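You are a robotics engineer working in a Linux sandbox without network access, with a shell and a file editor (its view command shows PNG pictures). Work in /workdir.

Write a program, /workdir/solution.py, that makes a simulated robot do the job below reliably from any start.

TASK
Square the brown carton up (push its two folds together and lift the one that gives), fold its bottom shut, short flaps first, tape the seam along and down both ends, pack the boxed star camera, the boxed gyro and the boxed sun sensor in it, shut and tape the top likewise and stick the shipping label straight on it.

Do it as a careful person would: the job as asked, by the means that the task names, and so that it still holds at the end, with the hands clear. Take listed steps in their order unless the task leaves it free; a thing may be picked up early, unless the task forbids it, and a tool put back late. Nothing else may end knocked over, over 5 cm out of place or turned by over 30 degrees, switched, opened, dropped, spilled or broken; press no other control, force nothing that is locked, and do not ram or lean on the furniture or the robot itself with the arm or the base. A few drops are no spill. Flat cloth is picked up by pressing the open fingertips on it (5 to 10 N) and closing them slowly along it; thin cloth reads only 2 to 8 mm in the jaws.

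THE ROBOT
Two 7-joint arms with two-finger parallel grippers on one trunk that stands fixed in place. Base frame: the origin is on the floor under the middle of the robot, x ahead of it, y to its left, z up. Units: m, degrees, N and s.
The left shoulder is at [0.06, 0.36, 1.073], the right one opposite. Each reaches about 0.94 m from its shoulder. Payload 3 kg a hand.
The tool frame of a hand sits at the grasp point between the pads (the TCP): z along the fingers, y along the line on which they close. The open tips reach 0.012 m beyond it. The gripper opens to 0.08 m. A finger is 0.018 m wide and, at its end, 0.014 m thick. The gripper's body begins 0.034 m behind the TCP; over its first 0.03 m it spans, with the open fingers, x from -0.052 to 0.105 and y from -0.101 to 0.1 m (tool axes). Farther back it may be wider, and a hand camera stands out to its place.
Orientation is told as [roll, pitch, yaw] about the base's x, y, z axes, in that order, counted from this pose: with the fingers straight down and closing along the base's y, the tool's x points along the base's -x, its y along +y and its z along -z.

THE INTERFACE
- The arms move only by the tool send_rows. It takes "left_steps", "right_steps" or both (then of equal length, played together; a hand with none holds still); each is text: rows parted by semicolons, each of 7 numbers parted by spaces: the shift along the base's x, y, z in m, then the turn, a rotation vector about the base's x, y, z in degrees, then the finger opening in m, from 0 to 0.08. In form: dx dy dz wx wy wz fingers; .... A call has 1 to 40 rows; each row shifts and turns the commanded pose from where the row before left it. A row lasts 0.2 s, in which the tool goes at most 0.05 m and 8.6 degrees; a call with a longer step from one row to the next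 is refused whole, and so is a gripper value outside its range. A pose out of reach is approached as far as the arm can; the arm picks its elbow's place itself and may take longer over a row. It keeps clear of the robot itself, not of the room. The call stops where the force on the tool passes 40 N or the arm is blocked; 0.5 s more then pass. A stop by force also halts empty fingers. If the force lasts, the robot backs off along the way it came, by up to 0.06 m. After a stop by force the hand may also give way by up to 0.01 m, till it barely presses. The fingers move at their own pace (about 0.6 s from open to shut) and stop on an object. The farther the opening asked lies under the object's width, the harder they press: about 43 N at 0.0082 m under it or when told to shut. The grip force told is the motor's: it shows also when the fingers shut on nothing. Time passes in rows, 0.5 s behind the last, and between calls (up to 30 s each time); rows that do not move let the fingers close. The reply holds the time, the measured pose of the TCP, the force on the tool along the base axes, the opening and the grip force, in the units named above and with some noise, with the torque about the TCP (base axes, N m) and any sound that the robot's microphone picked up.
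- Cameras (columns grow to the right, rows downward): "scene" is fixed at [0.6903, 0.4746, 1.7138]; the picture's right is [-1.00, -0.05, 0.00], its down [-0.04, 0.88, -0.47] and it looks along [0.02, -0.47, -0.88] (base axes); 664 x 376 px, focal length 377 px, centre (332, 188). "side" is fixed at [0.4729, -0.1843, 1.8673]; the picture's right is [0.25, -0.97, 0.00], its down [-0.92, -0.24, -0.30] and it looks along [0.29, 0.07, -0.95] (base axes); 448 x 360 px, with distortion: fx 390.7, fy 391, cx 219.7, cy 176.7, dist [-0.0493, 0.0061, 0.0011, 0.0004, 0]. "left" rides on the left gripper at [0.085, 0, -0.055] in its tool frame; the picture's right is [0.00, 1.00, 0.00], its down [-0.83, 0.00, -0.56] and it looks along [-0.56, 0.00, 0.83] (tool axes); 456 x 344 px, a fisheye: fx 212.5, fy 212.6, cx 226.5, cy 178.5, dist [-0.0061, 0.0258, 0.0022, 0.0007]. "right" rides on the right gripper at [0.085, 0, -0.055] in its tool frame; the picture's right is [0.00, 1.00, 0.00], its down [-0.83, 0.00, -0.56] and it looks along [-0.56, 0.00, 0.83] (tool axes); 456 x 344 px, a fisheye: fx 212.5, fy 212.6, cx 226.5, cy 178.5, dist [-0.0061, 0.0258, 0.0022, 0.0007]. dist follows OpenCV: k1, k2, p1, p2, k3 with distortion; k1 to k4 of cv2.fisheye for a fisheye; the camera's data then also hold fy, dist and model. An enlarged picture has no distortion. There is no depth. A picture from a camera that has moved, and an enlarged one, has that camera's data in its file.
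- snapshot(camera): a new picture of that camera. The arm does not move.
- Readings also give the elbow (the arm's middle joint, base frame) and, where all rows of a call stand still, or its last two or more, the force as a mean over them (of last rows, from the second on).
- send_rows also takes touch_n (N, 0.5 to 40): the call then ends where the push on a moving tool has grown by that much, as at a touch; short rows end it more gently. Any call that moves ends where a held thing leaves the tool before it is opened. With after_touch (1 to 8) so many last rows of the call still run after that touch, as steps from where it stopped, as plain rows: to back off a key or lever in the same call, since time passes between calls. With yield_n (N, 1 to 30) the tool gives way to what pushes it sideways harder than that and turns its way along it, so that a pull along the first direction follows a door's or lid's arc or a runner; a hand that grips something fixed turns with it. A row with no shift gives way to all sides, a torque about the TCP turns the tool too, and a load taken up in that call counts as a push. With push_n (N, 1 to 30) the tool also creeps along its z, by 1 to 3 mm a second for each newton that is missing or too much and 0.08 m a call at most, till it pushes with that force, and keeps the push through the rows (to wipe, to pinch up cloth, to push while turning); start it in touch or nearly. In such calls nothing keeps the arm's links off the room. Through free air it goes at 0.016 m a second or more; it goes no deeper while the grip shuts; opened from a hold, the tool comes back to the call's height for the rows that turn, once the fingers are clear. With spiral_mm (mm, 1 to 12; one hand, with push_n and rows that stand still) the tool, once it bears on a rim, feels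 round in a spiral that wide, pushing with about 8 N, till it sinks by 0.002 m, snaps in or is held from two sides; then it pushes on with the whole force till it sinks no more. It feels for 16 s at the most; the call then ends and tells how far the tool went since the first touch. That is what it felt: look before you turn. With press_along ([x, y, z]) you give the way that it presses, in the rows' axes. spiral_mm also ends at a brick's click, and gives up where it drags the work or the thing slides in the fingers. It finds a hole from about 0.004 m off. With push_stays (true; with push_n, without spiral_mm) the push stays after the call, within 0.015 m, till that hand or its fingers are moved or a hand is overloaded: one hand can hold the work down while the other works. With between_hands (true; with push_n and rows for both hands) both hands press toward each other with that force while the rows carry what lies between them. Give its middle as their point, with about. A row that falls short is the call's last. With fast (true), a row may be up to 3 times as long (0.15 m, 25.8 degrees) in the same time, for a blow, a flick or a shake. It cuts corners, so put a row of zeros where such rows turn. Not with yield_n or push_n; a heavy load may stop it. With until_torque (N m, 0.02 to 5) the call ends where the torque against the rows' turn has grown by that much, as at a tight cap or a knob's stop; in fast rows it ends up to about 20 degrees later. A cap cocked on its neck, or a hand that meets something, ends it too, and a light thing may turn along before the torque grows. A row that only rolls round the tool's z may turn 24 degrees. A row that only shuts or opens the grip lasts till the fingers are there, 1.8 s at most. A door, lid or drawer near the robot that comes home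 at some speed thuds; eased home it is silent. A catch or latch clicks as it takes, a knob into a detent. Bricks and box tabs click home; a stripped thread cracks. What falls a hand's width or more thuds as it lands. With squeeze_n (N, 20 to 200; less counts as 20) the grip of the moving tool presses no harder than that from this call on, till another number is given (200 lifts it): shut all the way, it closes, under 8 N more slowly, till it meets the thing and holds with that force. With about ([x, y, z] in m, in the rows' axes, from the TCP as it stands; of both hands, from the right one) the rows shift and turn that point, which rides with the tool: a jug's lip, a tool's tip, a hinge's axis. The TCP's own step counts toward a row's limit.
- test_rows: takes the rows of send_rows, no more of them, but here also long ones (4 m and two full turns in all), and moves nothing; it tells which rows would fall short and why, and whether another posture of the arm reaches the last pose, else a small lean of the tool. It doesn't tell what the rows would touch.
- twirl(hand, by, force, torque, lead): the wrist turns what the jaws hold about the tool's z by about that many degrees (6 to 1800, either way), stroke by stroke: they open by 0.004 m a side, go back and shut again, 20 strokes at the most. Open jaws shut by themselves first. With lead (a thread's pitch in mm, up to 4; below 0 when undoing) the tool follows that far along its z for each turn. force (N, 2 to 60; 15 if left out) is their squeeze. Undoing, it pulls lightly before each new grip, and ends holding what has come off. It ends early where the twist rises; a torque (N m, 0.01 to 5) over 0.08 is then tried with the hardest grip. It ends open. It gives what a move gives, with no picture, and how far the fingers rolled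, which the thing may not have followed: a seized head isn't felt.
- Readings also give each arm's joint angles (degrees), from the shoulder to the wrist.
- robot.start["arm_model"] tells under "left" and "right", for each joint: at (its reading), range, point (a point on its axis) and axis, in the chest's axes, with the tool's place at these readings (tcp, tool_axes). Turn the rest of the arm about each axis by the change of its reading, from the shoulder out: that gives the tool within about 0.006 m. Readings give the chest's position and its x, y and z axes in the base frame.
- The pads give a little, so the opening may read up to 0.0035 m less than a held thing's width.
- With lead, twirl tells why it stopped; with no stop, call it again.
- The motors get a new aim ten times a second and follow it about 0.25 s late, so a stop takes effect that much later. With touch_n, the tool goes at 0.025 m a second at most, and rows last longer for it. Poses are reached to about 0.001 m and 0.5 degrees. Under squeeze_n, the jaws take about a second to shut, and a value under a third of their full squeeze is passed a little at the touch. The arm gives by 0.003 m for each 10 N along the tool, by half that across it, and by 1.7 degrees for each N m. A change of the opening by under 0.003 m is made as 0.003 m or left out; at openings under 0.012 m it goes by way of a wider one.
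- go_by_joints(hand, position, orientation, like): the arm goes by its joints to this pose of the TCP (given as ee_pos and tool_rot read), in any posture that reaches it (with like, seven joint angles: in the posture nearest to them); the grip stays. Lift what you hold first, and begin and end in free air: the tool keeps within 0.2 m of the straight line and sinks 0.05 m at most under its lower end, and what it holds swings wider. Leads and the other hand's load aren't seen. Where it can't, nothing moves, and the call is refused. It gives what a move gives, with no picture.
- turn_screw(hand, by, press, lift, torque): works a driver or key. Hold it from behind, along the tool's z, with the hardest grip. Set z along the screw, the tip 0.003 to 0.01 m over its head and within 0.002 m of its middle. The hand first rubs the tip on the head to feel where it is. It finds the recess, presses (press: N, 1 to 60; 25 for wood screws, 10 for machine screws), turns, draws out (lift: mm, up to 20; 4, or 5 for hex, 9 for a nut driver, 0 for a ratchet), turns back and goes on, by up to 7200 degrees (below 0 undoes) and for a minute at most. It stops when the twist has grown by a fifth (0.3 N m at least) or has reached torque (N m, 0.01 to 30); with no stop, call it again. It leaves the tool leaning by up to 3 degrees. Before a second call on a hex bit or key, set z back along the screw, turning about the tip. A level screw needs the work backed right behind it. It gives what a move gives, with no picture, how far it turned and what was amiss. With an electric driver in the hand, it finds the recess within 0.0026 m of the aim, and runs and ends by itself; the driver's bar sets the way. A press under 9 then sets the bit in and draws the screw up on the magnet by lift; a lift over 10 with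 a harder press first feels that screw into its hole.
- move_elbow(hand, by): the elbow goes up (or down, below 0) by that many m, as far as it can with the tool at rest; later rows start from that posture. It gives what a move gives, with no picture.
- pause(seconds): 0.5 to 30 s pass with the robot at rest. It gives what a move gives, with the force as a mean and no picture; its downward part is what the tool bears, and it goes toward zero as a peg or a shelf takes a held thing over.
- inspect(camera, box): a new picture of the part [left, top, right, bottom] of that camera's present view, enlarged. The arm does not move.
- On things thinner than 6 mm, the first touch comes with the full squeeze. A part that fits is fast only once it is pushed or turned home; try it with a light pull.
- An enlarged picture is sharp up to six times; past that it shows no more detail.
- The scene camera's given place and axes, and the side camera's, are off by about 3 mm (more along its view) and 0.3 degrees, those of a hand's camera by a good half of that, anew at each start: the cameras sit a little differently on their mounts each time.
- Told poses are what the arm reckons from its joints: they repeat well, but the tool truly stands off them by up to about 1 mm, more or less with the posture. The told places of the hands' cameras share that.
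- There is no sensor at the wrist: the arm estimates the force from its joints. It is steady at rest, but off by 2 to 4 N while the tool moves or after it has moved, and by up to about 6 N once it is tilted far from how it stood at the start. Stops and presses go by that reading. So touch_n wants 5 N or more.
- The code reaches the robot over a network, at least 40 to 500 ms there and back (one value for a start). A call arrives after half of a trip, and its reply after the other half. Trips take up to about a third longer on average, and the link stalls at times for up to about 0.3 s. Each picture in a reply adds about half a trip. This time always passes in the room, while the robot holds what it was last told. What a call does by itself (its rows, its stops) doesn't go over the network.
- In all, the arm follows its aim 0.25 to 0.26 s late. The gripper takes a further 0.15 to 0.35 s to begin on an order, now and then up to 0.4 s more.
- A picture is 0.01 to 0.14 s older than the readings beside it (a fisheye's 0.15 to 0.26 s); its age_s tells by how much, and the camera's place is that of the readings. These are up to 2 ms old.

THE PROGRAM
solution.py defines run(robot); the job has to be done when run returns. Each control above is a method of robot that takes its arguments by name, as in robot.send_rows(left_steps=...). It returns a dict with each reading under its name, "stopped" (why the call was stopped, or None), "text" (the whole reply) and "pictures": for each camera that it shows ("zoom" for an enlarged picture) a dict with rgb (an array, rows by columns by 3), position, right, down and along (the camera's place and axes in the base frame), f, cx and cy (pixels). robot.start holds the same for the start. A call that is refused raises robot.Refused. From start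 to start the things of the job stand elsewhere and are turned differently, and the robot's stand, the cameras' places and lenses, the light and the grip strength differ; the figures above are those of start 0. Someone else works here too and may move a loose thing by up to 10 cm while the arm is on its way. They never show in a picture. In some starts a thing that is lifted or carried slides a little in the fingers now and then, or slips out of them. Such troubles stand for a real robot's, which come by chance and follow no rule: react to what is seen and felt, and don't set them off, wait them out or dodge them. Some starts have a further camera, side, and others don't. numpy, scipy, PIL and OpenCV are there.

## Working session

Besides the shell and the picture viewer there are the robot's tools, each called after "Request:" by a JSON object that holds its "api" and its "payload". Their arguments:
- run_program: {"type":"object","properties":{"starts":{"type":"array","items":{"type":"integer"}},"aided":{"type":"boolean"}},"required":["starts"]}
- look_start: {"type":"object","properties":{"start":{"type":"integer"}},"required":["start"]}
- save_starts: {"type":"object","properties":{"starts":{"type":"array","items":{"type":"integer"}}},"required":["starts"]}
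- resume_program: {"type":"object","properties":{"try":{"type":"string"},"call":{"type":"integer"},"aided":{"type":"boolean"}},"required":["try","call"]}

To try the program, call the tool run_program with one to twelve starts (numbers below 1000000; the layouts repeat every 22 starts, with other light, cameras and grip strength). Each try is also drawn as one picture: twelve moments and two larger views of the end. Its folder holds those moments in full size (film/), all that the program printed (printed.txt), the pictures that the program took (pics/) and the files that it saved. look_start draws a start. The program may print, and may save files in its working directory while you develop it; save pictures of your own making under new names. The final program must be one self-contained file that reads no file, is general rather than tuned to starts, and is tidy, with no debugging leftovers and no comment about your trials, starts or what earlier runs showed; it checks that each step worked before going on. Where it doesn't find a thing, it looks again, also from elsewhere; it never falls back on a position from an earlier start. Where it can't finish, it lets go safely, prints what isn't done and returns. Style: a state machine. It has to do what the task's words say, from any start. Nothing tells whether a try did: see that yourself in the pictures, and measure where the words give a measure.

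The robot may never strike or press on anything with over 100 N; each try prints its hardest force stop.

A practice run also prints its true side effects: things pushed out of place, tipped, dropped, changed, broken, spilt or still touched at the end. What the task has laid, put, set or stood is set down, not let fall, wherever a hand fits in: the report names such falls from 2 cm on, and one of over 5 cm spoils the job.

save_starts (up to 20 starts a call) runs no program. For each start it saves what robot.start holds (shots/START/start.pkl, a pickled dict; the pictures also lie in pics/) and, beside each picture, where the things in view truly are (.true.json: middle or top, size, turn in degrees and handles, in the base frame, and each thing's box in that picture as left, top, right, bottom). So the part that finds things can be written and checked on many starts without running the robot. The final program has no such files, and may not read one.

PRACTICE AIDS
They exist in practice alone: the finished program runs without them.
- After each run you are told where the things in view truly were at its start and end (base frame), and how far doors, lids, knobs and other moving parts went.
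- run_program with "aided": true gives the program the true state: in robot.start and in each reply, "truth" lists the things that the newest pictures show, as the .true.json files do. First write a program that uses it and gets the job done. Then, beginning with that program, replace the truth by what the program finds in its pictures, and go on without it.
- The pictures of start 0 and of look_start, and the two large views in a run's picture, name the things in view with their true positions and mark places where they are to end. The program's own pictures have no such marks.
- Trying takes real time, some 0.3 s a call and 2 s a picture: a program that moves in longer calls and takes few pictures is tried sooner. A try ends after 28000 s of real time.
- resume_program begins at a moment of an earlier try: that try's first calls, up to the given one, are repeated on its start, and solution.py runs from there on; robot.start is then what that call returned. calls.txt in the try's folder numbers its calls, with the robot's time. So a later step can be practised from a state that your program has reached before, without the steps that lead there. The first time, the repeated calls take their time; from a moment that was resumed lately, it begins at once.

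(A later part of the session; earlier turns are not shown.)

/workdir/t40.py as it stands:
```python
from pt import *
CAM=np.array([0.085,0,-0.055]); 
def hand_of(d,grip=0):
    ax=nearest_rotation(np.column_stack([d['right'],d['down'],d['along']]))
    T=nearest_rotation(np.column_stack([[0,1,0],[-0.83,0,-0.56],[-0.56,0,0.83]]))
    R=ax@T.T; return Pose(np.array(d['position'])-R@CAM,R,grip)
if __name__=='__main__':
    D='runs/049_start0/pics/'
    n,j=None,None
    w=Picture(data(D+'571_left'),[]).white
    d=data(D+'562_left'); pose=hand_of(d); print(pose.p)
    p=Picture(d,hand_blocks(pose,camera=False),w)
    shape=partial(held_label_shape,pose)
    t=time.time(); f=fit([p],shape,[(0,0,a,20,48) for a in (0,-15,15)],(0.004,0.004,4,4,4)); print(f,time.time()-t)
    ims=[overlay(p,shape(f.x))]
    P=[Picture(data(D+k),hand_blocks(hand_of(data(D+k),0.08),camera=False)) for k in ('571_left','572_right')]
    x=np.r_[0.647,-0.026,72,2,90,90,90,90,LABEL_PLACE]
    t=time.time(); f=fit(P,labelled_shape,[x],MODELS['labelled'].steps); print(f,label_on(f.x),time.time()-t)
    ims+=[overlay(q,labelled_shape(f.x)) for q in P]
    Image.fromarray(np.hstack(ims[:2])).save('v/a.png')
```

Request:
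{"api": "run_program", "payload": {"starts": [661,662,667,670,673,674,675,677,678,679,680,681]}}

```text
start 661: the program ran to its end; ended at 768 s after 353 calls; force stops 0; side effects: none; picture: runs/082_start661/film.png
truly, at the start (base frame, m): boxed star camera middle [0.732, -0.48, 0.761], turned -41.0 degrees; brown carton inside top [0.681, 0.136, 0.818], turned -103.0 degrees; boxed gyro middle [0.604, 0.357, 0.76], turned 165.0 degrees; boxed sun sensor middle [0.915, 0.281, 0.756], turned 58.0 degrees; shipping label middle [0.782, 0.42, 0.815], turned -92.0 degrees; brown carton left bottom flap middle [0.65, 0.179, 0.748], turned to 0.0 degrees (shut 90.0, open 0.0); brown carton front bottom flap middle [0.638, 0.146, 0.742], turned to 0.0 degrees (shut 90.0, open 0.0); red tape gun middle [0.697, -0.212, 0.769], turned 4.0 degrees; brown carton back wall middle [0.69, -0.021, 0.751], turned to 178.0 degrees (shut 90.0, open 0.0); brown carton back bottom flap middle [0.603, 0.0, 0.751], turned to 0.0 degrees (shut 90.0, open 0.0); brown carton left wall middle [0.733, 0.159, 0.748], turned to 2.0 degrees (shut 90.0, open 0.0); brown carton back top flap middle [0.776, -0.041, 0.751], turned to 0.0 degrees (shut 90.0, open 0.0); label feeder middle [0.808, 0.42, 0.777], turned -92.0 degrees; brown carton left top flap middle [0.815, 0.14, 0.748], turned to 0.0 degrees (shut 90.0, open 0.0); brown carton front top flap middle [0.811, 0.105, 0.742], turned to 0.0 degrees (shut 90.0, open 0.0)
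truly, at the end (base frame, m): brown carton middle [0.629, -0.071, 0.792], turned 163.0 degrees; boxed star camera middle [0.654, 0.021, 0.804], turned -106.0 degrees; brown carton inside top [0.652, 0.002, 0.748], turned 163.0 degrees; boxed gyro middle [0.659, 0.038, 0.763], turned -107.0 degrees; boxed sun sensor middle [0.639, -0.029, 0.761], turned -17.0 degrees; shipping label middle [0.632, -0.022, 0.845], turned -107.0 degrees; label feeder middle [0.808, 0.42, 0.777], turned -92.0 degrees; red tape gun middle [0.698, -0.212, 0.769], turned 4.0 degrees
truly, parts that move: brown carton left bottom flap turns from 90 (shut) to 0 (open) degrees: 0 at the start, 0 to 160.2 on the way, 90.6 at the end; brown carton front bottom flap turns from 90 (shut) to 0 (open) degrees: 0 at the start, -1.3 to 90.2 on the way, 90 at the end; brown carton back wall turns from 90 (shut) to 0 (open) degrees: 178 at the start, 46.4 to 178 on the way, 92.6 at the end; brown carton back bottom flap turns from 90 (shut) to 0 (open) degrees: 0 at the start, 0 to 90.3 on the way, 90 at the end; brown carton left wall turns from 90 (shut) to 0 (open) degrees: 2 at the start, 2 to 133.6 on the way, 87.4 at the end; brown carton back top flap turns from 90 (shut) to 0 (open) degrees: 0 at the start, -63.4 to 90.4 on the way, 90.2 at the end; brown carton left top flap turns from 90 (shut) to 0 (open) degrees: 0 at the start, 0 to 154.7 on the way, 90.5 at the end; brown carton front top flap turns from 90 (shut) to 0 (open) degrees: 0 at the start, -62.3 to 90.3 on the way, 90.3 at the end
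pack: the fingers missed the star camera

start 662: the program ran to its end; ended at 1027 s after 570 calls; force stops 0; side effects: none; picture: runs/082_start662/film.png
truly, at the start (base frame, m): brown carton middle [0.687, 0.111, 0.742], turned -78.0 degrees; boxed star camera middle [0.775, -0.424, 0.761], turned 36.0 degrees; brown carton inside top [0.643, 0.101, 0.818], turned -78.0 degrees; boxed gyro middle [0.666, 0.379, 0.76], turned -25.0 degrees; boxed sun sensor middle [0.777, 0.29, 0.756], turned 9.0 degrees; shipping label middle [0.899, 0.391, 0.815], turned -64.0 degrees; brown carton back bottom flap middle [0.631, -0.055, 0.751], turned to 0.0 degrees (shut 90.0, open 0.0); brown carton back wall middle [0.718, -0.036, 0.751], turned to 178.0 degrees (shut 90.0, open 0.0); red tape gun middle [0.764, -0.261, 0.769], turned 8.0 degrees; brown carton back top flap middle [0.804, -0.018, 0.751], turned to 0.0 degrees (shut 90.0, open 0.0); brown carton front bottom flap middle [0.6, 0.092, 0.742], turned to 0.0 degrees (shut 90.0, open 0.0); brown carton left bottom flap middle [0.596, 0.127, 0.748], turned to 0.0 degrees (shut 90.0, open 0.0); brown carton left wall middle [0.679, 0.145, 0.748], turned to 2.0 degrees (shut 90.0, open 0.0); brown carton front top flap middle [0.773, 0.129, 0.742], turned to 0.0 degrees (shut 90.0, open 0.0); brown carton left top flap middle [0.762, 0.162, 0.748], turned to 0.0 degrees (shut 90.0, open 0.0)
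truly, at the end (base frame, m): brown carton middle [0.625, -0.1, 0.792], turned 161.0 degrees; boxed star camera middle [0.652, -0.005, 0.804], turned 71.0 degrees; brown carton inside top [0.65, -0.028, 0.748], turned 161.0 degrees; boxed gyro middle [0.657, 0.009, 0.763], turned 71.0 degrees; boxed sun sensor middle [0.634, -0.054, 0.761], turned 161.0 degrees; shipping label middle [0.899, 0.391, 0.815], turned -64.0 degrees; red tape gun middle [0.778, -0.306, 0.769], turned -155.0 degrees; brown carton front top flap middle [0.635, -0.071, 0.866], turned to 53.2 degrees (shut 90.0, open 0.0)
truly, parts that move: brown carton back bottom flap turns from 90 (shut) to 0 (open) degrees: 0 at the start, 0 to 90.4 on the way, 90 at the end; brown carton back wall turns from 90 (shut) to 0 (open) degrees: 178 at the start, 47.4 to 178 on the way, 92.6 at the end; brown carton back top flap turns from 90 (shut) to 0 (open) degrees: 0 at the start, -63.4 to 90.3 on the way, 53.3 at the end; brown carton front bottom flap turns from 90 (shut) to 0 (open) degrees: 0 at the start, -1.9 to 90.3 on the way, 90 at the end; brown carton left bottom flap turns from 90 (shut) to 0 (open) degrees: 0 at the start, 0 to 155.6 on the way, 89.7 at the end; brown carton left wall turns from 90 (shut) to 0 (open) degrees: 2 at the start, 2 to 132.6 on the way, 87.4 at the end; brown carton front top flap turns from 90 (shut) to 0 (open) degrees: 0 at the start, -63.1 to 90.3 on the way, 53.2 at the end; brown carton left top flap turns from 90 (shut) to 0 (open) degrees: 0 at the start, 0 to 155 on the way, 90.4 at the end
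pack: stopped in row 4 (left hand): the held thing left the tool; the commanded pose is now the measured one
pack: stopped in row 8 (left hand): the held thing left the tool; the commanded pose is now the measured one
tape: the tape gun has slid in the fingers
recover: stopped in row 5 (right hand): the held thing left the tool; the commanded pose is now the measured one
set_right: the fingers missed the tape gun
tape: the fingers missed the tape gun
tape: the fingers missed the tape gun
tape: the fingers missed the tape gun
tape: the fingers missed the tape gun
tape: the fingers missed the tape gun
tape: the fingers missed the tape gun
Not done: top, label

start 667: the program ran to its end; ended at 795 s after 375 calls; force stops 0; side effects: none; picture: runs/082_start667/film.png
truly, at the start (base frame, m): brown carton middle [0.712, 0.075, 0.742], turned -110.0 degrees; boxed star camera middle [0.712, -0.475, 0.761], turned -122.0 degrees; brown carton inside top [0.67, 0.09, 0.818], turned -110.0 degrees; boxed gyro middle [0.719, 0.429, 0.76], turned -85.0 degrees; boxed sun sensor middle [0.717, 0.262, 0.756], turned 105.0 degrees; shipping label middle [0.846, 0.463, 0.815], turned -110.0 degrees; brown carton back wall middle [0.661, -0.066, 0.751], turned to 178.0 degrees (shut 90.0, open 0.0); brown carton back top flap middle [0.744, -0.096, 0.751], turned to 0.0 degrees (shut 90.0, open 0.0); brown carton right bottom flap middle [0.569, -0.07, 0.744], turned to -0.0 degrees (shut 90.0, open 0.0); red tape gun middle [0.8, -0.242, 0.769], turned 27.0 degrees; brown carton back bottom flap middle [0.577, -0.036, 0.751], turned to 0.0 degrees (shut 90.0, open 0.0); brown carton left bottom flap middle [0.644, 0.137, 0.748], turned to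 0.0 degrees (shut 90.0, open 0.0); brown carton front bottom flap middle [0.629, 0.105, 0.742], turned to 0.0 degrees (shut 90.0, open 0.0); brown carton front top flap middle [0.796, 0.045, 0.742], turned to 0.0 degrees (shut 90.0, open 0.0); brown carton left wall middle [0.724, 0.108, 0.748], turned to 2.0 degrees (shut 90.0, open 0.0); label feeder middle [0.87, 0.454, 0.777], turned -110.0 degrees
truly, at the end (base frame, m): brown carton middle [0.629, -0.104, 0.792], turned 162.0 degrees; boxed star camera middle [0.655, -0.009, 0.804], turned -108.0 degrees; boxed gyro middle [0.659, 0.006, 0.763], turned 72.0 degrees; boxed sun sensor middle [0.64, -0.056, 0.761], turned -19.0 degrees; shipping label middle [0.633, -0.054, 0.845], turned -108.0 degrees; brown carton front top flap middle [0.64, -0.068, 0.843], turned to 90.3 degrees (shut 90.0, open 0.0)
truly, parts that move: brown carton back wall turns from 90 (shut) to 0 (open) degrees: 178 at the start, 46.9 to 178 on the way, 92.6 at the end; brown carton back top flap turns from 90 (shut) to 0 (open) degrees: 0 at the start, -64.2 to 90.4 on the way, 90.2 at the end; brown carton right bottom flap turns from 90 (shut) to 0 (open) degrees: -0 at the start, -0 to 150.2 on the way, 89.8 at the end; brown carton back bottom flap turns from 90 (shut) to 0 (open) degrees: 0 at the start, 0 to 90.3 on the way, 90 at the end; brown carton left bottom flap turns from 90 (shut) to 0 (open) degrees: 0 at the start, 0 to 162.4 on the way, 91.7 at the end; brown carton front bottom flap turns from 90 (shut) to 0 (open) degrees: 0 at the start, -1.8 to 90.3 on the way, 90 at the end; brown carton front top flap turns from 90 (shut) to 0 (open) degrees: 0 at the start, -63.7 to 90.3 on the way, 90.3 at the end;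 brown carton left wall turns from 90 (shut) to 0 (open) degrees: 2 at the start, 2 to 133.1 on the way, 87.4 at the end
make_room: stopped in row 5 (right hand): the held thing left the tool; the commanded pose is now the measured one

start 670: the program ran to its end; ended at 880 s after 423 calls; force stops 0; side effects: none; picture: runs/082_start670/film.png
truly, at the start (base frame, m): brown carton middle [0.737, 0.115, 0.742], turned -90.0 degrees; boxed star camera middle [0.798, -0.413, 0.761], turned 58.0 degrees; brown carton inside top [0.692, 0.115, 0.818], turned -90.0 degrees; boxed gyro middle [0.618, 0.314, 0.76], turned 36.0 degrees; boxed sun sensor middle [0.726, 0.311, 0.756], turned -169.0 degrees; shipping label middle [0.92, 0.433, 0.815], turned -112.0 degrees; brown carton back bottom flap middle [0.648, -0.035, 0.751], turned to 0.0 degrees (shut 90.0, open 0.0); brown carton left bottom flap middle [0.652, 0.15, 0.748], turned to 0.0 degrees (shut 90.0, open 0.0); brown carton front bottom flap middle [0.648, 0.115, 0.742], turned to 0.0 degrees (shut 90.0, open 0.0); brown carton back wall middle [0.737, -0.035, 0.751], turned to 178.0 degrees (shut 90.0, open 0.0); brown carton left wall middle [0.737, 0.15, 0.748], turned to 2.0 degrees (shut 90.0, open 0.0); brown carton left top flap middle [0.822, 0.15, 0.748], turned to 0.0 degrees (shut 90.0, open 0.0); red tape gun middle [0.777, -0.212, 0.769], turned 5.0 degrees; brown carton back top flap middle [0.826, -0.035, 0.751], turned to 0.0 degrees (shut 90.0, open 0.0); brown carton front top flap middle [0.826, 0.115, 0.742], turned to 0.0 degrees (shut 90.0, open 0.0)
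truly, at the end (base frame, m): brown carton middle [0.626, -0.064, 0.792], turned 161.0 degrees; boxed star camera middle [0.655, 0.029, 0.804], turned 71.0 degrees; brown carton inside top [0.651, 0.009, 0.748], turned 161.0 degrees; boxed gyro middle [0.66, 0.045, 0.763], turned 71.0 degrees; boxed sun sensor middle [0.638, -0.023, 0.761], turned -19.0 degrees; shipping label middle [0.628, -0.014, 0.845], turned -108.0 degrees
truly, parts that move: brown carton back bottom flap turns from 90 (shut) to 0 (open) degrees: 0 at the start, 0 to 90.4 on the way, 90 at the end; brown carton left bottom flap turns from 90 (shut) to 0 (open) degrees: 0 at the start, 0 to 156.2 on the way, 89.7 at the end; brown carton front bottom flap turns from 90 (shut) to 0 (open) degrees: 0 at the start, -2 to 90.4 on the way, 90 at the end; brown carton back wall turns from 90 (shut) to 0 (open) degrees: 178 at the start, 47 to 178 on the way, 92.6 at the end; brown carton left wall turns from 90 (shut) to 0 (open) degrees: 2 at the start, 2 to 133 on the way, 87.4 at the end; brown carton left top flap turns from 90 (shut) to 0 (open) degrees: 0 at the start, 0 to 156.9 on the way, 91.7 at the end; brown carton back top flap turns from 90 (shut) to 0 (open) degrees: 0 at the start, -63.2 to 90.4 on the way, 90.2 at the end; brown carton front top flap turns from 90 (shut) to 0 (open) degrees: 0 at the start, -63.8 to 90.4 on the way, 90.3 at the end
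make_room: stopped in row 1 (right hand): the held thing left the tool; the commanded pose is now the measured one
pack: stopped in row 6 (left hand): the held thing left the tool; the commanded pose is now the measured one

start 673: the program ran to its end; ended at 999 s after 487 calls; force stops 0; side effects: none; picture: runs/082_start673/film.png
truly, at the start (base frame, m): brown carton middle [0.669, 0.133, 0.742], turned -80.0 degrees; boxed star camera middle [0.643, -0.473, 0.761], turned -28.0 degrees; brown carton inside top [0.625, 0.126, 0.818], turned -80.0 degrees; boxed gyro middle [0.867, 0.264, 0.76], turned -47.0 degrees; boxed sun sensor middle [0.618, 0.309, 0.756], turned -154.0 degrees; shipping label middle [0.832, 0.411, 0.815], turned -107.0 degrees; brown carton back bottom flap middle [0.607, -0.03, 0.751], turned to 0.0 degrees (shut 90.0, open 0.0); brown carton back wall middle [0.694, -0.015, 0.751], turned to 178.0 degrees (shut 90.0, open 0.0); brown carton front bottom flap middle [0.582, 0.118, 0.742], turned to 0.0 degrees (shut 90.0, open 0.0); brown carton left bottom flap middle [0.58, 0.154, 0.748], turned to 0.0 degrees (shut 90.0, open 0.0); brown carton back top flap middle [0.782, 0.0, 0.751], turned to 0.0 degrees (shut 90.0, open 0.0); red tape gun middle [0.781, -0.274, 0.769], turned 12.0 degrees; brown carton left wall middle [0.664, 0.168, 0.748], turned to 2.0 degrees (shut 90.0, open 0.0); brown carton front top flap middle [0.757, 0.148, 0.742], turned to 0.0 degrees (shut 90.0, open 0.0); brown carton left top flap middle [0.747, 0.182, 0.748], turned to 0.0 degrees (shut 90.0, open 0.0)
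truly, at the end (base frame, m): brown carton middle [0.63, -0.103, 0.792], turned 162.0 degrees; boxed star camera middle [0.656, -0.007, 0.804], turned 71.0 degrees; brown carton inside top [0.654, -0.03, 0.748], turned 162.0 degrees; boxed gyro middle [0.663, 0.006, 0.763], turned 71.0 degrees; boxed sun sensor middle [0.64, -0.06, 0.761], turned -18.0 degrees; shipping label middle [0.63, -0.051, 0.845], turned -109.0 degrees; brown carton front top flap middle [0.642, -0.067, 0.843], turned to 90.3 degrees (shut 90.0, open 0.0); red tape gun middle [0.78, -0.271, 0.769], turned 12.0 degrees; label feeder middle [0.857, 0.403, 0.777], turned -107.0 degrees
truly, parts that move: brown carton back bottom flap turns from 90 (shut) to 0 (open) degrees: 0 at the start, 0 to 90.4 on the way, 90 at the end; brown carton back wall turns from 90 (shut) to 0 (open) degrees: 178 at the start, 46.2 to 178 on the way, 92.6 at the end; brown carton front bottom flap turns from 90 (shut) to 0 (open) degrees: 0 at the start, -2.8 to 90.4 on the way, 90 at the end; brown carton left bottom flap turns from 90 (shut) to 0 (open) degrees: 0 at the start, 0 to 157.7 on the way, 89.7 at the end; brown carton back top flap turns from 90 (shut) to 0 (open) degrees: 0 at the start, -63.9 to 90.4 on the way, 90.2 at the end; brown carton left wall turns from 90 (shut) to 0 (open) degrees: 2 at the start, 2 to 133.8 on the way, 87.4 at the end; brown carton front top flap turns from 90 (shut) to 0 (open) degrees: 0 at the start, -62.6 to 90.4 on the way, 90.3 at the end; brown carton left top flap turns from 90 (shut) to 0 (open) degrees: 0 at the start, 0 to 156.9 on the way, 91.9 at the end
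make_room: stopped in row 1 (left hand): the held thing left the tool; the commanded pose is now the measured one
pack: stopped in row 16 (left hand): the held thing left the tool; the commanded pose is now the measured one
set_right: stopped in row 4 (left hand): the held thing left the tool; the commanded pose is now the measured one

start 674: the program ran to its end; ended at 1019 s after 523 calls; force stops 0; side effects: none; picture: runs/082_start674/film.png
truly, at the start (base frame, m): boxed star camera middle [0.767, -0.54, 0.761], turned 68.0 degrees; brown carton inside top [0.65, 0.001, 0.818], turned -107.0 degrees; boxed gyro middle [0.658, 0.208, 0.76], turned -180.0 degrees; boxed sun sensor middle [0.859, -0.151, 0.756], turned 174.0 degrees; shipping label middle [0.755, 0.287, 0.815], turned -82.0 degrees; brown carton back wall middle [0.648, -0.156, 0.751], turned to 178.0 degrees (shut 90.0, open 0.0); brown carton back bottom flap middle [0.563, -0.13, 0.751], turned to 0.0 degrees (shut 90.0, open 0.0); brown carton back top flap middle [0.733, -0.182, 0.751], turned to 0.0 degrees (shut 90.0, open 0.0); red tape gun middle [0.755, -0.345, 0.769], turned -10.0 degrees; brown carton left bottom flap middle [0.622, 0.046, 0.748], turned to 0.0 degrees (shut 90.0, open 0.0); label feeder middle [0.781, 0.291, 0.777], turned -82.0 degrees; brown carton front bottom flap middle [0.608, 0.014, 0.742], turned to 0.0 degrees (shut 90.0, open 0.0); brown carton front top flap middle [0.777, -0.039, 0.742], turned to 0.0 degrees (shut 90.0, open 0.0); brown carton left wall middle [0.703, 0.021, 0.748], turned to 2.0 degrees (shut 90.0, open 0.0); brown carton left top flap middle [0.784, -0.004, 0.748], turned to 0.0 degrees (shut 90.0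, open 0.0)
truly, at the end (base frame, m): brown carton middle [0.624, -0.104, 0.792], turned 162.0 degrees; boxed star camera middle [0.649, -0.009, 0.804], turned 70.0 degrees; brown carton inside top [0.648, -0.031, 0.748], turned 162.0 degrees; boxed gyro middle [0.647, 0.008, 0.763], turned -108.0 degrees; boxed sun sensor middle [0.636, -0.056, 0.759], turned -15.0 degrees; shipping label middle [0.625, -0.054, 0.845], turned -108.0 degrees; red tape gun middle [0.755, -0.345, 0.769], turned -9.0 degrees; label feeder middle [0.781, 0.291, 0.777], turned -82.0 degrees; brown carton front top flap middle [0.636, -0.067, 0.843], turned to 90.0 degrees (shut 90.0, open 0.0)
truly, parts that move: brown carton back wall turns from 90 (shut) to 0 (open) degrees: 178 at the start, 45.4 to 178 on the way, 92.6 at the end; brown carton back bottom flap turns from 90 (shut) to 0 (open) degrees: 0 at the start, 0 to 90.4 on the way, 90 at the end; brown carton back top flap turns from 90 (shut) to 0 (open) degrees: 0 at the start, -63.4 to 90.4 on the way, 90.2 at the end; brown carton left bottom flap turns from 90 (shut) to 0 (open) degrees: 0 at the start, 0 to 156.2 on the way, 89.7 at the end; brown carton front bottom flap turns from 90 (shut) to 0 (open) degrees: 0 at the start, -2.3 to 90.3 on the way, 90 at the end; brown carton front top flap turns from 90 (shut) to 0 (open) degrees: 0 at the start, -63.2 to 90.3 on the way, 90 at the end; brown carton left wall turns from 90 (shut) to 0 (open) degrees: 2 at the start, 2 to 134.6 on the way, 87.4 at the end; brown carton left top flap turns from 90 (shut) to 0 (open) degrees: 0 at the start, -0.2 to 155.6 on the way, 90.9 at the end
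tape: the tape gun has caught on the carton
tape: the tape gun has caught on the carton
tape: the tape gun has caught on the carton

start 675: the program ran to its end; ended at 711 s after 346 calls; force stops 0; side effects: none; picture: runs/082_start675/film.png
truly, at the start (base frame, m): brown carton middle [0.73, 0.05, 0.742], turned -108.0 degrees; boxed star camera middle [0.784, -0.506, 0.761], turned 131.0 degrees; brown carton inside top [0.687, 0.063, 0.818], turned -108.0 degrees; boxed gyro middle [0.647, 0.274, 0.76], turned 144.0 degrees; boxed sun sensor middle [0.849, 0.261, 0.756], turned -127.0 degrees; shipping label middle [0.839, 0.415, 0.815], turned -76.0 degrees; brown carton back bottom flap middle [0.6, -0.066, 0.751], turned to 0.0 degrees (shut 90.0, open 0.0); brown carton back wall middle [0.685, -0.093, 0.751], turned to 178.0 degrees (shut 90.0, open 0.0); brown carton left bottom flap middle [0.66, 0.109, 0.748], turned to 0.0 degrees (shut 90.0, open 0.0); brown carton front bottom flap middle [0.645, 0.077, 0.742], turned to 0.0 degrees (shut 90.0, open 0.0); brown carton back top flap middle [0.77, -0.12, 0.751], turned to 0.0 degrees (shut 90.0, open 0.0); brown carton left wall middle [0.741, 0.083, 0.748], turned to 2.0 degrees (shut 90.0, open 0.0); brown carton left top flap middle [0.822, 0.058, 0.748], turned to 0.0 degrees (shut 90.0, open 0.0); brown carton front top flap middle [0.815, 0.023, 0.742], turned to 0.0 degrees (shut 90.0, open 0.0); red tape gun middle [0.836, -0.337, 0.769], turned -12.0 degrees; label feeder middle [0.864, 0.422, 0.777], turned -76.0 degrees
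truly, at the end (base frame, m): brown carton middle [0.628, -0.102, 0.792], turned 162.0 degrees; boxed star camera middle [0.652, -0.009, 0.804], turned 72.0 degrees; brown carton inside top [0.652, -0.03, 0.748], turned 162.0 degrees; boxed gyro middle [0.66, 0.007, 0.763], turned -108.0 degrees; boxed sun sensor middle [0.638, -0.059, 0.761], turned -18.0 degrees; shipping label middle [0.63, -0.053, 0.845], turned -108.0 degrees; brown carton front top flap middle [0.64, -0.066, 0.843], turned to 90.3 degrees (shut 90.0, open 0.0)
truly, parts that move: brown carton back bottom flap turns from 90 (shut) to 0 (open) degrees: 0 at the start, 0 to 90.3 on the way, 90 at the end; brown carton back wall turns from 90 (shut) to 0 (open) degrees: 178 at the start, 46.8 to 178 on the way, 92.6 at the end; brown carton left bottom flap turns from 90 (shut) to 0 (open) degrees: 0 at the start, 0 to 153 on the way, 89.7 at the end; brown carton front bottom flap turns from 90 (shut) to 0 (open) degrees: 0 at the start, -1.7 to 90.3 on the way, 90 at the end; brown carton back top flap turns from 90 (shut) to 0 (open) degrees: 0 at the start, -62.2 to 90.3 on the way, 90.2 at the end; brown carton left wall turns from 90 (shut) to 0 (open) degrees: 2 at the start, 2 to 133.2 on the way, 87.4 at the end; brown carton left top flap turns from 90 (shut) to 0 (open) degrees: 0 at the start, 0 to 156.8 on the way, 91.6 at the end; brown carton front top flap turns from 90 (shut) to 0 (open) degrees: 0 at the start, -63.4 to 90.3 on the way, 90.3 at the end

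start 677: the program ran to its end; ended at 715 s after 359 calls; force stops 0; side effects: none; picture: runs/082_start677/film.png
truly, at the start (base frame, m): boxed star camera middle [0.639, -0.566, 0.761], turned 137.0 degrees; brown carton inside top [0.645, -0.1, 0.818], turned -107.0 degrees; boxed gyro middle [0.923, -0.138, 0.76], turned 120.0 degrees; boxed sun sensor middle [0.75, 0.145, 0.756], turned -110.0 degrees; shipping label middle [0.907, 0.2, 0.815], turned -102.0 degrees; brown carton right bottom flap middle [0.552, -0.265, 0.744], turned to -0.0 degrees (shut 90.0, open 0.0); brown carton back bottom flap middle [0.559, -0.231, 0.751], turned to 0.0 degrees (shut 90.0, open 0.0); brown carton right wall middle [0.633, -0.291, 0.744], turned to 2.0 degrees (shut 90.0, open 0.0); brown carton back wall middle [0.643, -0.257, 0.751], turned to 178.0 degrees (shut 90.0, open 0.0); brown carton left bottom flap middle [0.617, -0.055, 0.748], turned to 0.0 degrees (shut 90.0, open 0.0); brown carton right top flap middle [0.714, -0.315, 0.744], turned to -0.0 degrees (shut 90.0, open 0.0); brown carton back top flap middle [0.728, -0.283, 0.751], turned to 0.0 degrees (shut 90.0, open 0.0); brown carton left wall middle [0.698, -0.08, 0.748], turned to 2.0 degrees (shut 90.0, open 0.0); brown carton front bottom flap middle [0.603, -0.087, 0.742], turned to 0.0 degrees (shut 90.0, open 0.0); label feeder middle [0.933, 0.195, 0.777], turned -102.0 degrees; brown carton left top flap middle [0.779, -0.105, 0.748], turned to 0.0 degrees (shut 90.0, open 0.0)
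truly, at the end (base frame, m): brown carton middle [0.631, -0.102, 0.792], turned 162.0 degrees; boxed star camera middle [0.656, -0.008, 0.804], turned -107.0 degrees; brown carton inside top [0.655, -0.028, 0.748], turned 162.0 degrees; boxed gyro middle [0.663, 0.008, 0.763], turned 72.0 degrees; boxed sun sensor middle [0.641, -0.058, 0.761], turned 162.0 degrees; shipping label middle [0.633, -0.053, 0.845], turned -108.0 degrees; brown carton front top flap middle [0.643, -0.065, 0.843], turned to 90.3 degrees (shut 90.0, open 0.0)
truly, parts that move: brown carton right bottom flap turns from 90 (shut) to 0 (open) degrees: -0 at the start, -0 to 152.3 on the way, 89.7 at the end; brown carton back bottom flap turns from 90 (shut) to 0 (open) degrees: 0 at the start, 0 to 90.3 on the way, 90 at the end; brown carton right wall turns from 90 (shut) to 0 (open) degrees: 2 at the start, 2 to 133.6 on the way, 87.4 at the end; brown carton back wall turns from 90 (shut) to 0 (open) degrees: 178 at the start, 46.4 to 178 on the way, 92.6 at the end; brown carton left bottom flap turns from 90 (shut) to 0 (open) degrees: 0 at the start, 0 to 163.3 on the way, 91.9 at the end; brown carton right top flap turns from 90 (shut) to 0 (open) degrees: -0 at the start, -0 to 158.1 on the way, 92.3 at the end; brown carton back top flap turns from 90 (shut) to 0 (open) degrees: 0 at the start, -63.8 to 90.4 on the way, 90.2 at the end; brown carton left wall turns from 90 (shut) to 0 (open) degrees: 2 at the start, 2 to 133.6 on the way, 87.4 at the end

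start 678: the program ran to its end; ended at 856 s after 426 calls; force stops 1, the hardest at 40 N; side effects: none; picture: runs/082_start678/film.png
truly, at the start (base frame, m): brown carton middle [0.701, 0.12, 0.742], turned -77.0 degrees; boxed star camera middle [0.795, -0.445, 0.761], turned -33.0 degrees; brown carton inside top [0.657, 0.11, 0.818], turned -77.0 degrees; boxed gyro middle [0.668, 0.391, 0.76], turned -5.0 degrees; boxed sun sensor middle [0.806, 0.333, 0.756], turned 155.0 degrees; shipping label middle [0.915, 0.408, 0.815], turned -100.0 degrees; red tape gun middle [0.737, -0.272, 0.769], turned 4.0 degrees; brown carton right bottom flap middle [0.659, -0.08, 0.744], turned to -0.0 degrees (shut 90.0, open 0.0); brown carton back bottom flap middle [0.647, -0.046, 0.751], turned to 0.0 degrees (shut 90.0, open 0.0); brown carton right wall middle [0.741, -0.061, 0.744], turned to 2.0 degrees (shut 90.0, open 0.0); brown carton back wall middle [0.734, -0.027, 0.751], turned to 178.0 degrees (shut 90.0, open 0.0); brown carton back top flap middle [0.82, -0.007, 0.751], turned to 0.0 degrees (shut 90.0, open 0.0); brown carton front bottom flap middle [0.614, 0.1, 0.742], turned to 0.0 degrees (shut 90.0, open 0.0); brown carton left bottom flap middle [0.61, 0.135, 0.748], turned to 0.0 degrees (shut 90.0, open 0.0); brown carton left wall middle [0.693, 0.154, 0.748], turned to 2.0 degrees (shut 90.0, open 0.0)
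truly, at the end (base frame, m): brown carton middle [0.626, -0.103, 0.792], turned 162.0 degrees; boxed star camera middle [0.652, -0.014, 0.804], turned -108.0 degrees; brown carton inside top [0.649, -0.03, 0.748], turned 162.0 degrees; boxed gyro middle [0.658, 0.006, 0.763], turned 72.0 degrees; boxed sun sensor middle [0.637, -0.065, 0.761], turned -18.0 degrees; shipping label middle [0.627, -0.051, 0.845], turned -109.0 degrees; red tape gun middle [0.739, -0.271, 0.769], turned 5.0 degrees; brown carton front top flap middle [0.638, -0.067, 0.843], turned to 90.3 degrees (shut 90.0, open 0.0)
truly, parts that move: brown carton right bottom flap turns from 90 (shut) to 0 (open) degrees: -0 at the start, -0 to 156.9 on the way, 89.7 at the end; brown carton back bottom flap turns from 90 (shut) to 0 (open) degrees: 0 at the start, 0 to 90.4 on the way, 90 at the end; brown carton right wall turns from 90 (shut) to 0 (open) degrees: 2 at the start, 2 to 132.6 on the way, 87.4 at the end; brown carton back wall turns from 90 (shut) to 0 (open) degrees: 178 at the start, 47.4 to 178 on the way, 92.6 at the end; brown carton back top flap turns from 90 (shut) to 0 (open) degrees: 0 at the start, -63.7 to 90.4 on the way, 90.2 at the end; brown carton front bottom flap turns from 90 (shut) to 0 (open) degrees: 0 at the start, -2.4 to 90.4 on the way, 90 at the end; brown carton left bottom flap turns from 90 (shut) to 0 (open) degrees: 0 at the start, 0 to 156.9 on the way, 89.7 at the end; brown carton left wall turns from 90 (shut) to 0 (open) degrees: 2 at the start, 2 to 132.6 on the way, 87.4 at the end
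make_room: stopped in row 6 (right hand): the held thing left the tool; the commanded pose is now the measured one
tape: stopped in row 10 (right hand): the held thing left the tool; the commanded pose is now the measured one
pack: stopped in row 4 (left hand): the held thing left the tool; the commanded pose is now the measured one

start 679: the program ran to its end; ended at 710 s after 380 calls; force stops 0; side effects: none; picture: runs/082_start679/film.png
truly, at the start (base frame, m): brown carton middle [0.715, -0.007, 0.742], turned -101.0 degrees; boxed star camera middle [0.909, -0.531, 0.761], turned -16.0 degrees; brown carton inside top [0.671, 0.002, 0.818], turned -101.0 degrees; boxed gyro middle [0.71, 0.211, 0.76], turned 39.0 degrees; boxed sun sensor middle [0.863, 0.158, 0.756], turned 69.0 degrees; shipping label middle [0.832, 0.331, 0.815], turned -122.0 degrees; brown carton back bottom flap middle [0.598, -0.136, 0.751], turned to 0.0 degrees (shut 90.0, open 0.0); brown carton back wall middle [0.685, -0.154, 0.751], turned to 178.0 degrees (shut 90.0, open 0.0); label feeder middle [0.854, 0.317, 0.777], turned -122.0 degrees; brown carton front bottom flap middle [0.627, 0.011, 0.742], turned to 0.0 degrees (shut 90.0, open 0.0); brown carton back top flap middle [0.772, -0.171, 0.751], turned to 0.0 degrees (shut 90.0, open 0.0); brown carton left bottom flap middle [0.638, 0.045, 0.748], turned to 0.0 degrees (shut 90.0, open 0.0); brown carton left wall middle [0.722, 0.028, 0.748], turned to 2.0 degrees (shut 90.0, open 0.0); red tape gun middle [0.743, -0.358, 0.769], turned -4.0 degrees; brown carton front top flap middle [0.802, -0.024, 0.742], turned to 0.0 degrees (shut 90.0, open 0.0); brown carton left top flap middle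 [0.805, 0.011, 0.748], turned to 0.0 degrees (shut 90.0, open 0.0)
truly, at the end (base frame, m): brown carton middle [0.631, -0.103, 0.792], turned 163.0 degrees; boxed star camera middle [0.654, -0.012, 0.804], turned -106.0 degrees; brown carton inside top [0.654, -0.03, 0.748], turned 163.0 degrees; boxed gyro middle [0.661, 0.007, 0.763], turned 73.0 degrees; boxed sun sensor middle [0.639, -0.062, 0.761], turned 164.0 degrees; shipping label middle [0.632, -0.052, 0.845], turned -106.0 degrees; red tape gun middle [0.744, -0.357, 0.769], turned -3.0 degrees; brown carton front top flap middle [0.642, -0.067, 0.843], turned to 90.3 degrees (shut 90.0, open 0.0)
truly, parts that move: brown carton back bottom flap turns from 90 (shut) to 0 (open) degrees: 0 at the start, 0 to 90.4 on the way, 90 at the end; brown carton back wall turns from 90 (shut) to 0 (open) degrees: 178 at the start, 47.5 to 178 on the way, 92.6 at the end; brown carton front bottom flap turns from 90 (shut) to 0 (open) degrees: 0 at the start, -0.1 to 90.3 on the way, 90 at the end; brown carton back top flap turns from 90 (shut) to 0 (open) degrees: 0 at the start, -63.9 to 90.4 on the way, 90.2 at the end; brown carton left bottom flap turns from 90 (shut) to 0 (open) degrees: 0 at the start, 0 to 154.3 on the way, 89.7 at the end; brown carton left wall turns from 90 (shut) to 0 (open) degrees: 2 at the start, 2 to 132.5 on the way, 87.4 at the end; brown carton front top flap turns from 90 (shut) to 0 (open) degrees: 0 at the start, -63.5 to 90.4 on the way, 90.3 at the end; brown carton left top flap turns from 90 (shut) to 0 (open) degrees: 0 at the start, 0 to 157.1 on the way, 91.7 at the end

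start 680: the program ran to its end; ended at 733 s after 356 calls; force stops 0; side effects: none; picture: runs/082_start680/film.png
truly, at the start (base frame, m): brown carton middle [0.716, 0.093, 0.742], turned -111.0 degrees; boxed star camera middle [0.797, -0.469, 0.761], turned 158.0 degrees; brown carton inside top [0.674, 0.109, 0.818], turned -111.0 degrees; boxed gyro middle [0.934, 0.234, 0.76], turned 169.0 degrees; boxed sun sensor middle [0.782, 0.29, 0.756], turned -126.0 degrees; shipping label middle [0.668, 0.449, 0.815], turned -81.0 degrees; brown carton back bottom flap middle [0.579, -0.014, 0.751], turned to 0.0 degrees (shut 90.0, open 0.0); brown carton back wall middle [0.662, -0.046, 0.751], turned to 178.0 degrees (shut 90.0, open 0.0); brown carton left bottom flap middle [0.649, 0.157, 0.748], turned to 0.0 degrees (shut 90.0, open 0.0); label feeder middle [0.693, 0.454, 0.777], turned -81.0 degrees; brown carton front bottom flap middle [0.633, 0.125, 0.742], turned to 0.0 degrees (shut 90.0, open 0.0); brown carton back top flap middle [0.744, -0.079, 0.751], turned to 0.0 degrees (shut 90.0, open 0.0); brown carton left wall middle [0.729, 0.126, 0.748], turned to 2.0 degrees (shut 90.0, open 0.0); red tape gun middle [0.771, -0.213, 0.769], turned 12.0 degrees; brown carton left top flap middle [0.808, 0.095, 0.748], turned to 0.0 degrees (shut 90.0, open 0.0); brown carton front top flap middle [0.799, 0.061, 0.742], turned to 0.0 degrees (shut 90.0, open 0.0)
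truly, at the end (base frame, m): brown carton middle [0.628, -0.062, 0.792], turned 160.0 degrees; boxed star camera middle [0.654, 0.029, 0.804], turned 69.0 degrees; brown carton inside top [0.654, 0.01, 0.748], turned 160.0 degrees; boxed gyro middle [0.662, 0.047, 0.763], turned -110.0 degrees; boxed sun sensor middle [0.637, -0.017, 0.761], turned 159.0 degrees; shipping label middle [0.63, -0.012, 0.845], turned -112.0 degrees; label feeder middle [0.693, 0.454, 0.777], turned -81.0 degrees
truly, parts that move: brown carton back bottom flap turns from 90 (shut) to 0 (open) degrees: 0 at the start, 0 to 90.4 on the way, 90 at the end; brown carton back wall turns from 90 (shut) to 0 (open) degrees: 178 at the start, 46.9 to 178 on the way, 92.6 at the end; brown carton left bottom flap turns from 90 (shut) to 0 (open) degrees: 0 at the start, 0 to 155.3 on the way, 89.7 at the end; brown carton front bottom flap turns from 90 (shut) to 0 (open) degrees: 0 at the start, -0.3 to 90.3 on the way, 90 at the end; brown carton back top flap turns from 90 (shut) to 0 (open) degrees: 0 at the start, -62.8 to 90.3 on the way, 90.2 at the end; brown carton left wall turns from 90 (shut) to 0 (open) degrees: 2 at the start, 2 to 133.1 on the way, 87.4 at the end; brown carton left top flap turns from 90 (shut) to 0 (open) degrees: 0 at the start, 0 to 155.8 on the way, 91 at the end; brown carton front top flap turns from 90 (shut) to 0 (open) degrees: 0 at the start, -63.6 to 90.3 on the way, 90.2 at the end

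start 681: the program ran to its end; ended at 689 s after 352 calls; force stops 0; side effects: none; picture: runs/082_start681/film.png
truly, at the start (base frame, m): brown carton middle [0.691, 0.072, 0.742], turned -103.0 degrees; boxed star camera middle [0.773, -0.475, 0.761], turned -121.0 degrees; brown carton inside top [0.648, 0.082, 0.818], turned -103.0 degrees; boxed gyro middle [0.749, 0.282, 0.76], turned 125.0 degrees; boxed sun sensor middle [0.912, 0.249, 0.756], turned -151.0 degrees; shipping label middle [0.709, 0.427, 0.815], turned -106.0 degrees; label feeder middle [0.734, 0.42, 0.777], turned -106.0 degrees; brown carton back wall middle [0.658, -0.074, 0.751], turned to 178.0 degrees (shut 90.0, open 0.0); brown carton back bottom flap middle [0.571, -0.054, 0.751], turned to 0.0 degrees (shut 90.0, open 0.0); brown carton back top flap middle [0.745, -0.094, 0.751], turned to 0.0 degrees (shut 90.0, open 0.0); red tape gun middle [0.801, -0.225, 0.769], turned 20.0 degrees; brown carton left bottom flap middle [0.616, 0.125, 0.748], turned to 0.0 degrees (shut 90.0, open 0.0); brown carton front bottom flap middle [0.605, 0.092, 0.742], turned to 0.0 degrees (shut 90.0, open 0.0); brown carton left wall middle [0.699, 0.106, 0.748], turned to 2.0 degrees (shut 90.0, open 0.0); brown carton front top flap middle [0.778, 0.052, 0.742], turned to 0.0 degrees (shut 90.0, open 0.0); brown carton left top flap middle [0.782, 0.087, 0.748], turned to 0.0 degrees (shut 90.0, open 0.0)
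truly, at the end (base frame, m): brown carton middle [0.628, -0.094, 0.792], turned 162.0 degrees; boxed star camera middle [0.657, 0.0, 0.804], turned -108.0 degrees; brown carton inside top [0.652, -0.021, 0.748], turned 162.0 degrees; boxed gyro middle [0.663, 0.015, 0.763], turned 72.0 degrees; boxed sun sensor middle [0.641, -0.051, 0.761], turned 161.0 degrees; shipping label middle [0.63, -0.044, 0.845], turned -109.0 degrees; label feeder middle [0.734, 0.42, 0.777], turned -106.0 degrees
truly, parts that move: brown carton back wall turns from 90 (shut) to 0 (open) degrees: 178 at the start, 46.9 to 178 on the way, 92.6 at the end; brown carton back bottom flap turns from 90 (shut) to 0 (open) degrees: 0 at the start, 0 to 90.3 on the way, 90 at the end; brown carton back top flap turns from 90 (shut) to 0 (open) degrees: 0 at the start, -62.8 to 90.4 on the way, 90.2 at the end; brown carton left bottom flap turns from 90 (shut) to 0 (open) degrees: 0 at the start, 0 to 162.9 on the way, 89.7 at the end; brown carton front bottom flap turns from 90 (shut) to 0 (open) degrees: 0 at the start, -2.3 to 90.3 on the way, 90 at the end; brown carton left wall turns from 90 (shut) to 0 (open) degrees: 2 at the start, 2 to 133.1 on the way, 87.4 at the end; brown carton front top flap turns from 90 (shut) to 0 (open) degrees: 0 at the start, -63 to 90.3 on the way, 90.3 at the end; brown carton left top flap turns from 90 (shut) to 0 (open) degrees: 0 at the start, 0 to 154.7 on the way, 90.4 at the end
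```

```bash
cd /workdir && ls runs/082_start662 runs/082_start662/pics | head -20; ls runs/082_start662/pics | wc -l; tail -n 230 runs/082_start662/calls.txt | cut -c1-150 | head -150
```

```text
runs/082_start662:
calls.txt
film
film.png
pics
printed.txt
solution.py

runs/082_start662/pics:
000_left.json
000_left.png
000_right.json
000_right.png
000_scene.json
000_scene.png
000_side.json
000_side.png
002_left.json
002_left.png
003_right.json
304
341 598.2 s send_rows
342 599.3 s send_rows
343 601.3 s send_rows
344 605.4 s send_rows
345 607.5 s send_rows
346 608.6 s send_rows
347 612.0 s send_rows
348 612.1 s snapshot
349 612.2 s snapshot
350 615.2 s send_rows
351 616.4 s send_rows
352 625.0 s send_rows
353 626.5 s send_rows
354 628.3 s send_rows
355 630.9 s send_rows
356 631.0 s snapshot
357 631.1 s snapshot
358 634.1 s send_rows
359 634.1 s snapshot
360 635.7 s go_by_joints
361 638.2 s send_rows
362 639.2 s send_rows
363 643.6 s send_rows
364 643.6 s snapshot
365 645.0 s send_rows
366 647.4 s send_rows
367 649.1 s send_rows
368 649.2 s snapshot
369 652.4 s send_rows
370 657.0 s send_rows
371 657.0 s snapshot
372 660.5 s send_rows
373 662.1 s pause
374 663.4 s send_rows
375 665.0 s send_rows
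376 666.7 s send_rows
377 669.5 s send_rows
378 671.1 s send_rows
379 672.7 s pause
380 674.0 s send_rows
381 675.4 s send_rows
382 677.2 s send_rows
383 678.7 s send_rows
384 679.5 s send_rows
385 685.2 s send_rows
386 688.1 s go_by_joints
387 690.5 s go_by_joints
388 690.5 s snapshot
389 690.6 s snapshot
390 694.4 s send_rows
391 694.5 s snapshot
392 694.6 s snapshot
393 698.7 s send_rows
394 701.4 s send_rows
395 701.5 s snapshot
396 704.9 s send_rows
397 704.9 s snapshot
398 709.0 s send_rows
399 712.0 s send_rows
400 712.9 s send_rows
401 715.1 s send_rows
402 719.3 s send_rows
403 720.4 s send_rows
404 721.6 s send_rows
405 726.6 s send_rows
406 726.7 s snapshot
407 729.9 s send_rows
408 730.1 s snapshot
409 732.3 s send_rows
410 738.2 s go_by_joints
411 740.2 s send_rows
412 740.2 s snapshot
413 740.4 s snapshot
414 741.8 s send_rows
415 744.2 s send_rows
416 745.9 s send_rows
417 746.0 s snapshot
418 747.6 s pause
419 749.0 s send_rows
420 750.7 s send_rows
421 752.3 s send_rows
422 755.0 s send_rows
423 759.3 s send_rows
424 759.4 s snapshot
425 759.5 s snapshot
426 762.5 s send_rows
427 762.6 s snapshot
428 762.7 s snapshot
429 765.0 s send_rows
430 770.5 s go_by_joints
431 773.0 s send_rows
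432 773.0 s snapshot
433 776.3 s send_rows
434 777.3 s send_rows
435 781.6 s send_rows
436 781.7 s snapshot
437 783.0 s send_rows
438 785.3 s send_rows
439 787.1 s send_rows
440 787.1 s snapshot
441 790.2 s send_rows
442 791.7 s pause
443 793.1 s send_rows
444 794.9 s send_rows
445 796.4 s send_rows
446 799.2 s send_rows
447 803.4 s send_rows
448 806.0 s go_by_joints
449 806.1 s snapshot
450 806.2 s snapshot
451 810.0 s send_rows
452 810.1 s snapshot
453 810.2 s snapshot
454 811.8 s send_rows
455 817.2 s go_by_joints
456 819.0 s send_rows
457 819.0 s snapshot
458 822.3 s send_rows
459 823.2 s send_rows
460 827.6 s send_rows
461 827.7 s snapshot
462 828.9 s send_rows
463 831.3 s send_rows
464 833.3 s send_rows
465 833.3 s snapshot
466 836.3 s send_rows
467 837.9 s pause
468 839.2 s send_rows
469 841.0 s send_rows
470 843.3 s send_rows
471 846.1 s send_rows
472 850.3 s send_rows
473 850.4 s snapshot
474 850.5 s snapshot
475 853.5 s send_rows
476 853.6 s snapshot
477 853.7 s snapshot
478 855.3 s send_rows
479 860.8 s go_by_joints
480 862.6 s send_rows
481 862.6 s snapshot
482 865.1 s send_rows
483 866.2 s send_rows
484 870.6 s send_rows
485 870.6 s snapshot
486 872.1 s send_rows
487 874.5 s send_rows
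488 876.2 s send_rows
489 876.3 s snapshot
490 879.3 s send_rows
```

View /workdir/runs/082_start662/film.png

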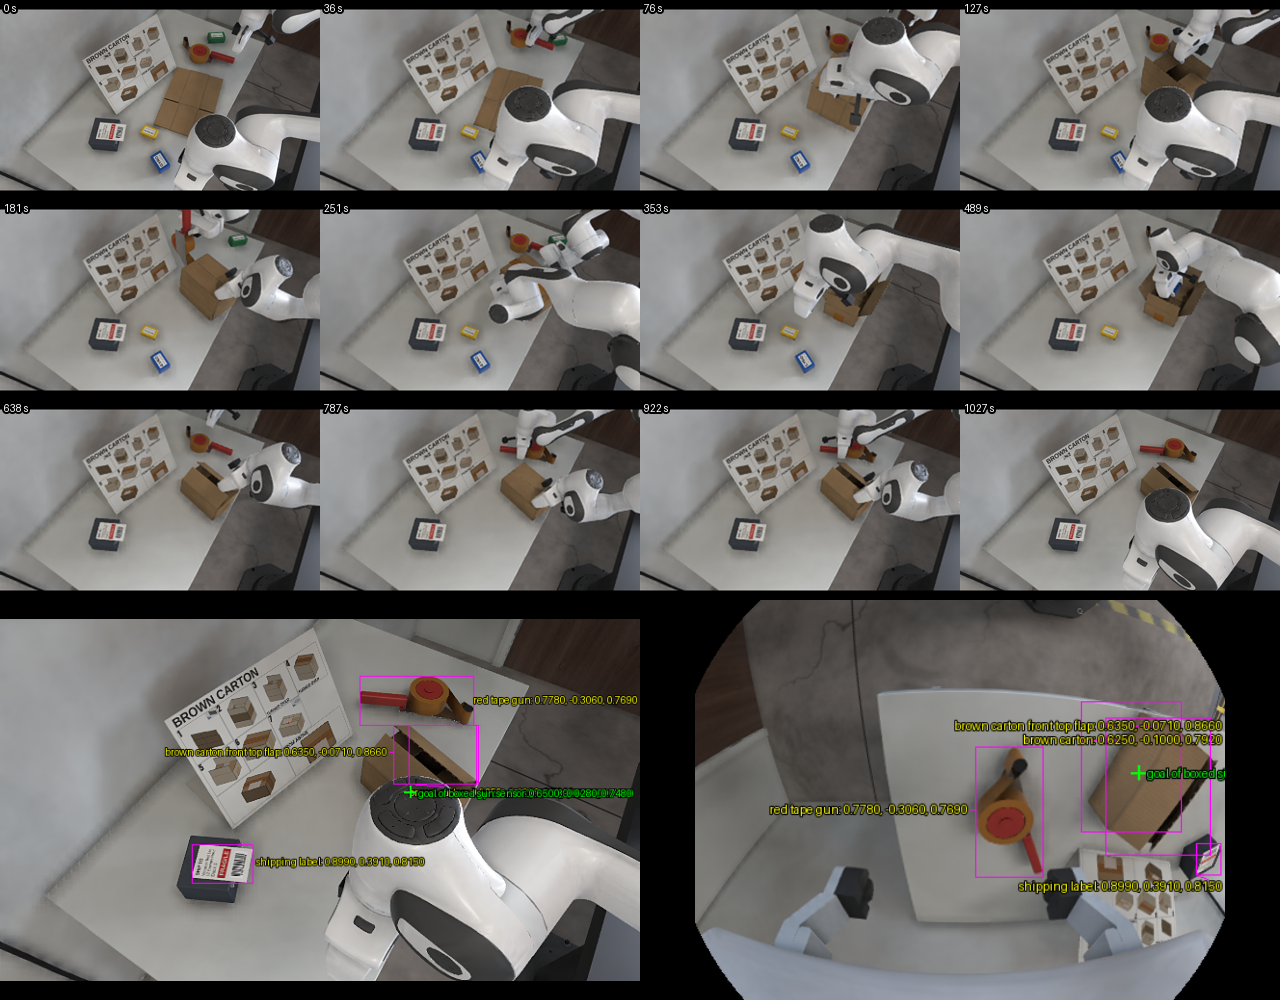

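```bash
cd /workdir && cat t85.py; cat lp.py; python3 t85.py 082_start662 371 395 397 406 408 412 417 432 436 440 461 465
```

```text
from lp import *
import sys
from PIL import Image
run=sys.argv[1]; S=snaps(run)
ims=[cv2.imread(S[int(n)]+'.png') for n in sys.argv[2:]]
for im,n in zip(ims,sys.argv[2:]): cv2.putText(im,n,(5,20),0,0.7,(0,255,255),2)
while len(ims)%3: ims.append(ims[0]*0)
cv2.imwrite('v/a.png',np.vstack([np.hstack(ims[i:i+3]) for i in range(0,len(ims),3)]))
from t40 import *
import re,glob,os
def snaps(run):
    """call number -> picture path (no extension)"""
    if not os.path.exists(f'runs/{run}/log.txt'):
        s=[int(l.split()[0]) for l in open(f'runs/{run}/calls.txt') if 'snapshot' in l]
        return dict(zip(s,[f[:-4] for f in sorted(glob.glob(f'runs/{run}/pics/*.png'),key=lambda f:int(f.split('/')[-1].split('_')[0])) if '/000_' not in f]))
    log=open(f'runs/{run}/log.txt').read().split('\n')
    s=[int(re.findall(r'\[(\d+) ',l)[0]) for l in log if ' snap ' in l and l.lstrip().startswith('[')]
    pics=[f[:-4] for f in sorted(glob.glob(f'runs/{run}/pics/*.png'),key=lambda f:int(f.split('/')[-1].split('_')[0])) if '/000_' not in f]
    return dict(zip(s,pics[-len(s):]))
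def pic(run,n,grip=0.08):
    S=snaps(run); hand=S[n].split('_')[-1]
    first=[f for f in S.values() if f.endswith(hand)][0]
    w=Picture(data(first),[]).white
    d=data(S[n]); return Picture(d,hand_blocks(hand_of(d,grip),camera=False),w)
def mp(p,*names,k=1):
    return cv2.resize((np.dstack([p.maps[n] for n in names]+[p.maps['red']*0]*(3-len(names)))*255).clip(0,255).astype(np.uint8),None,fx=k,fy=k)
```

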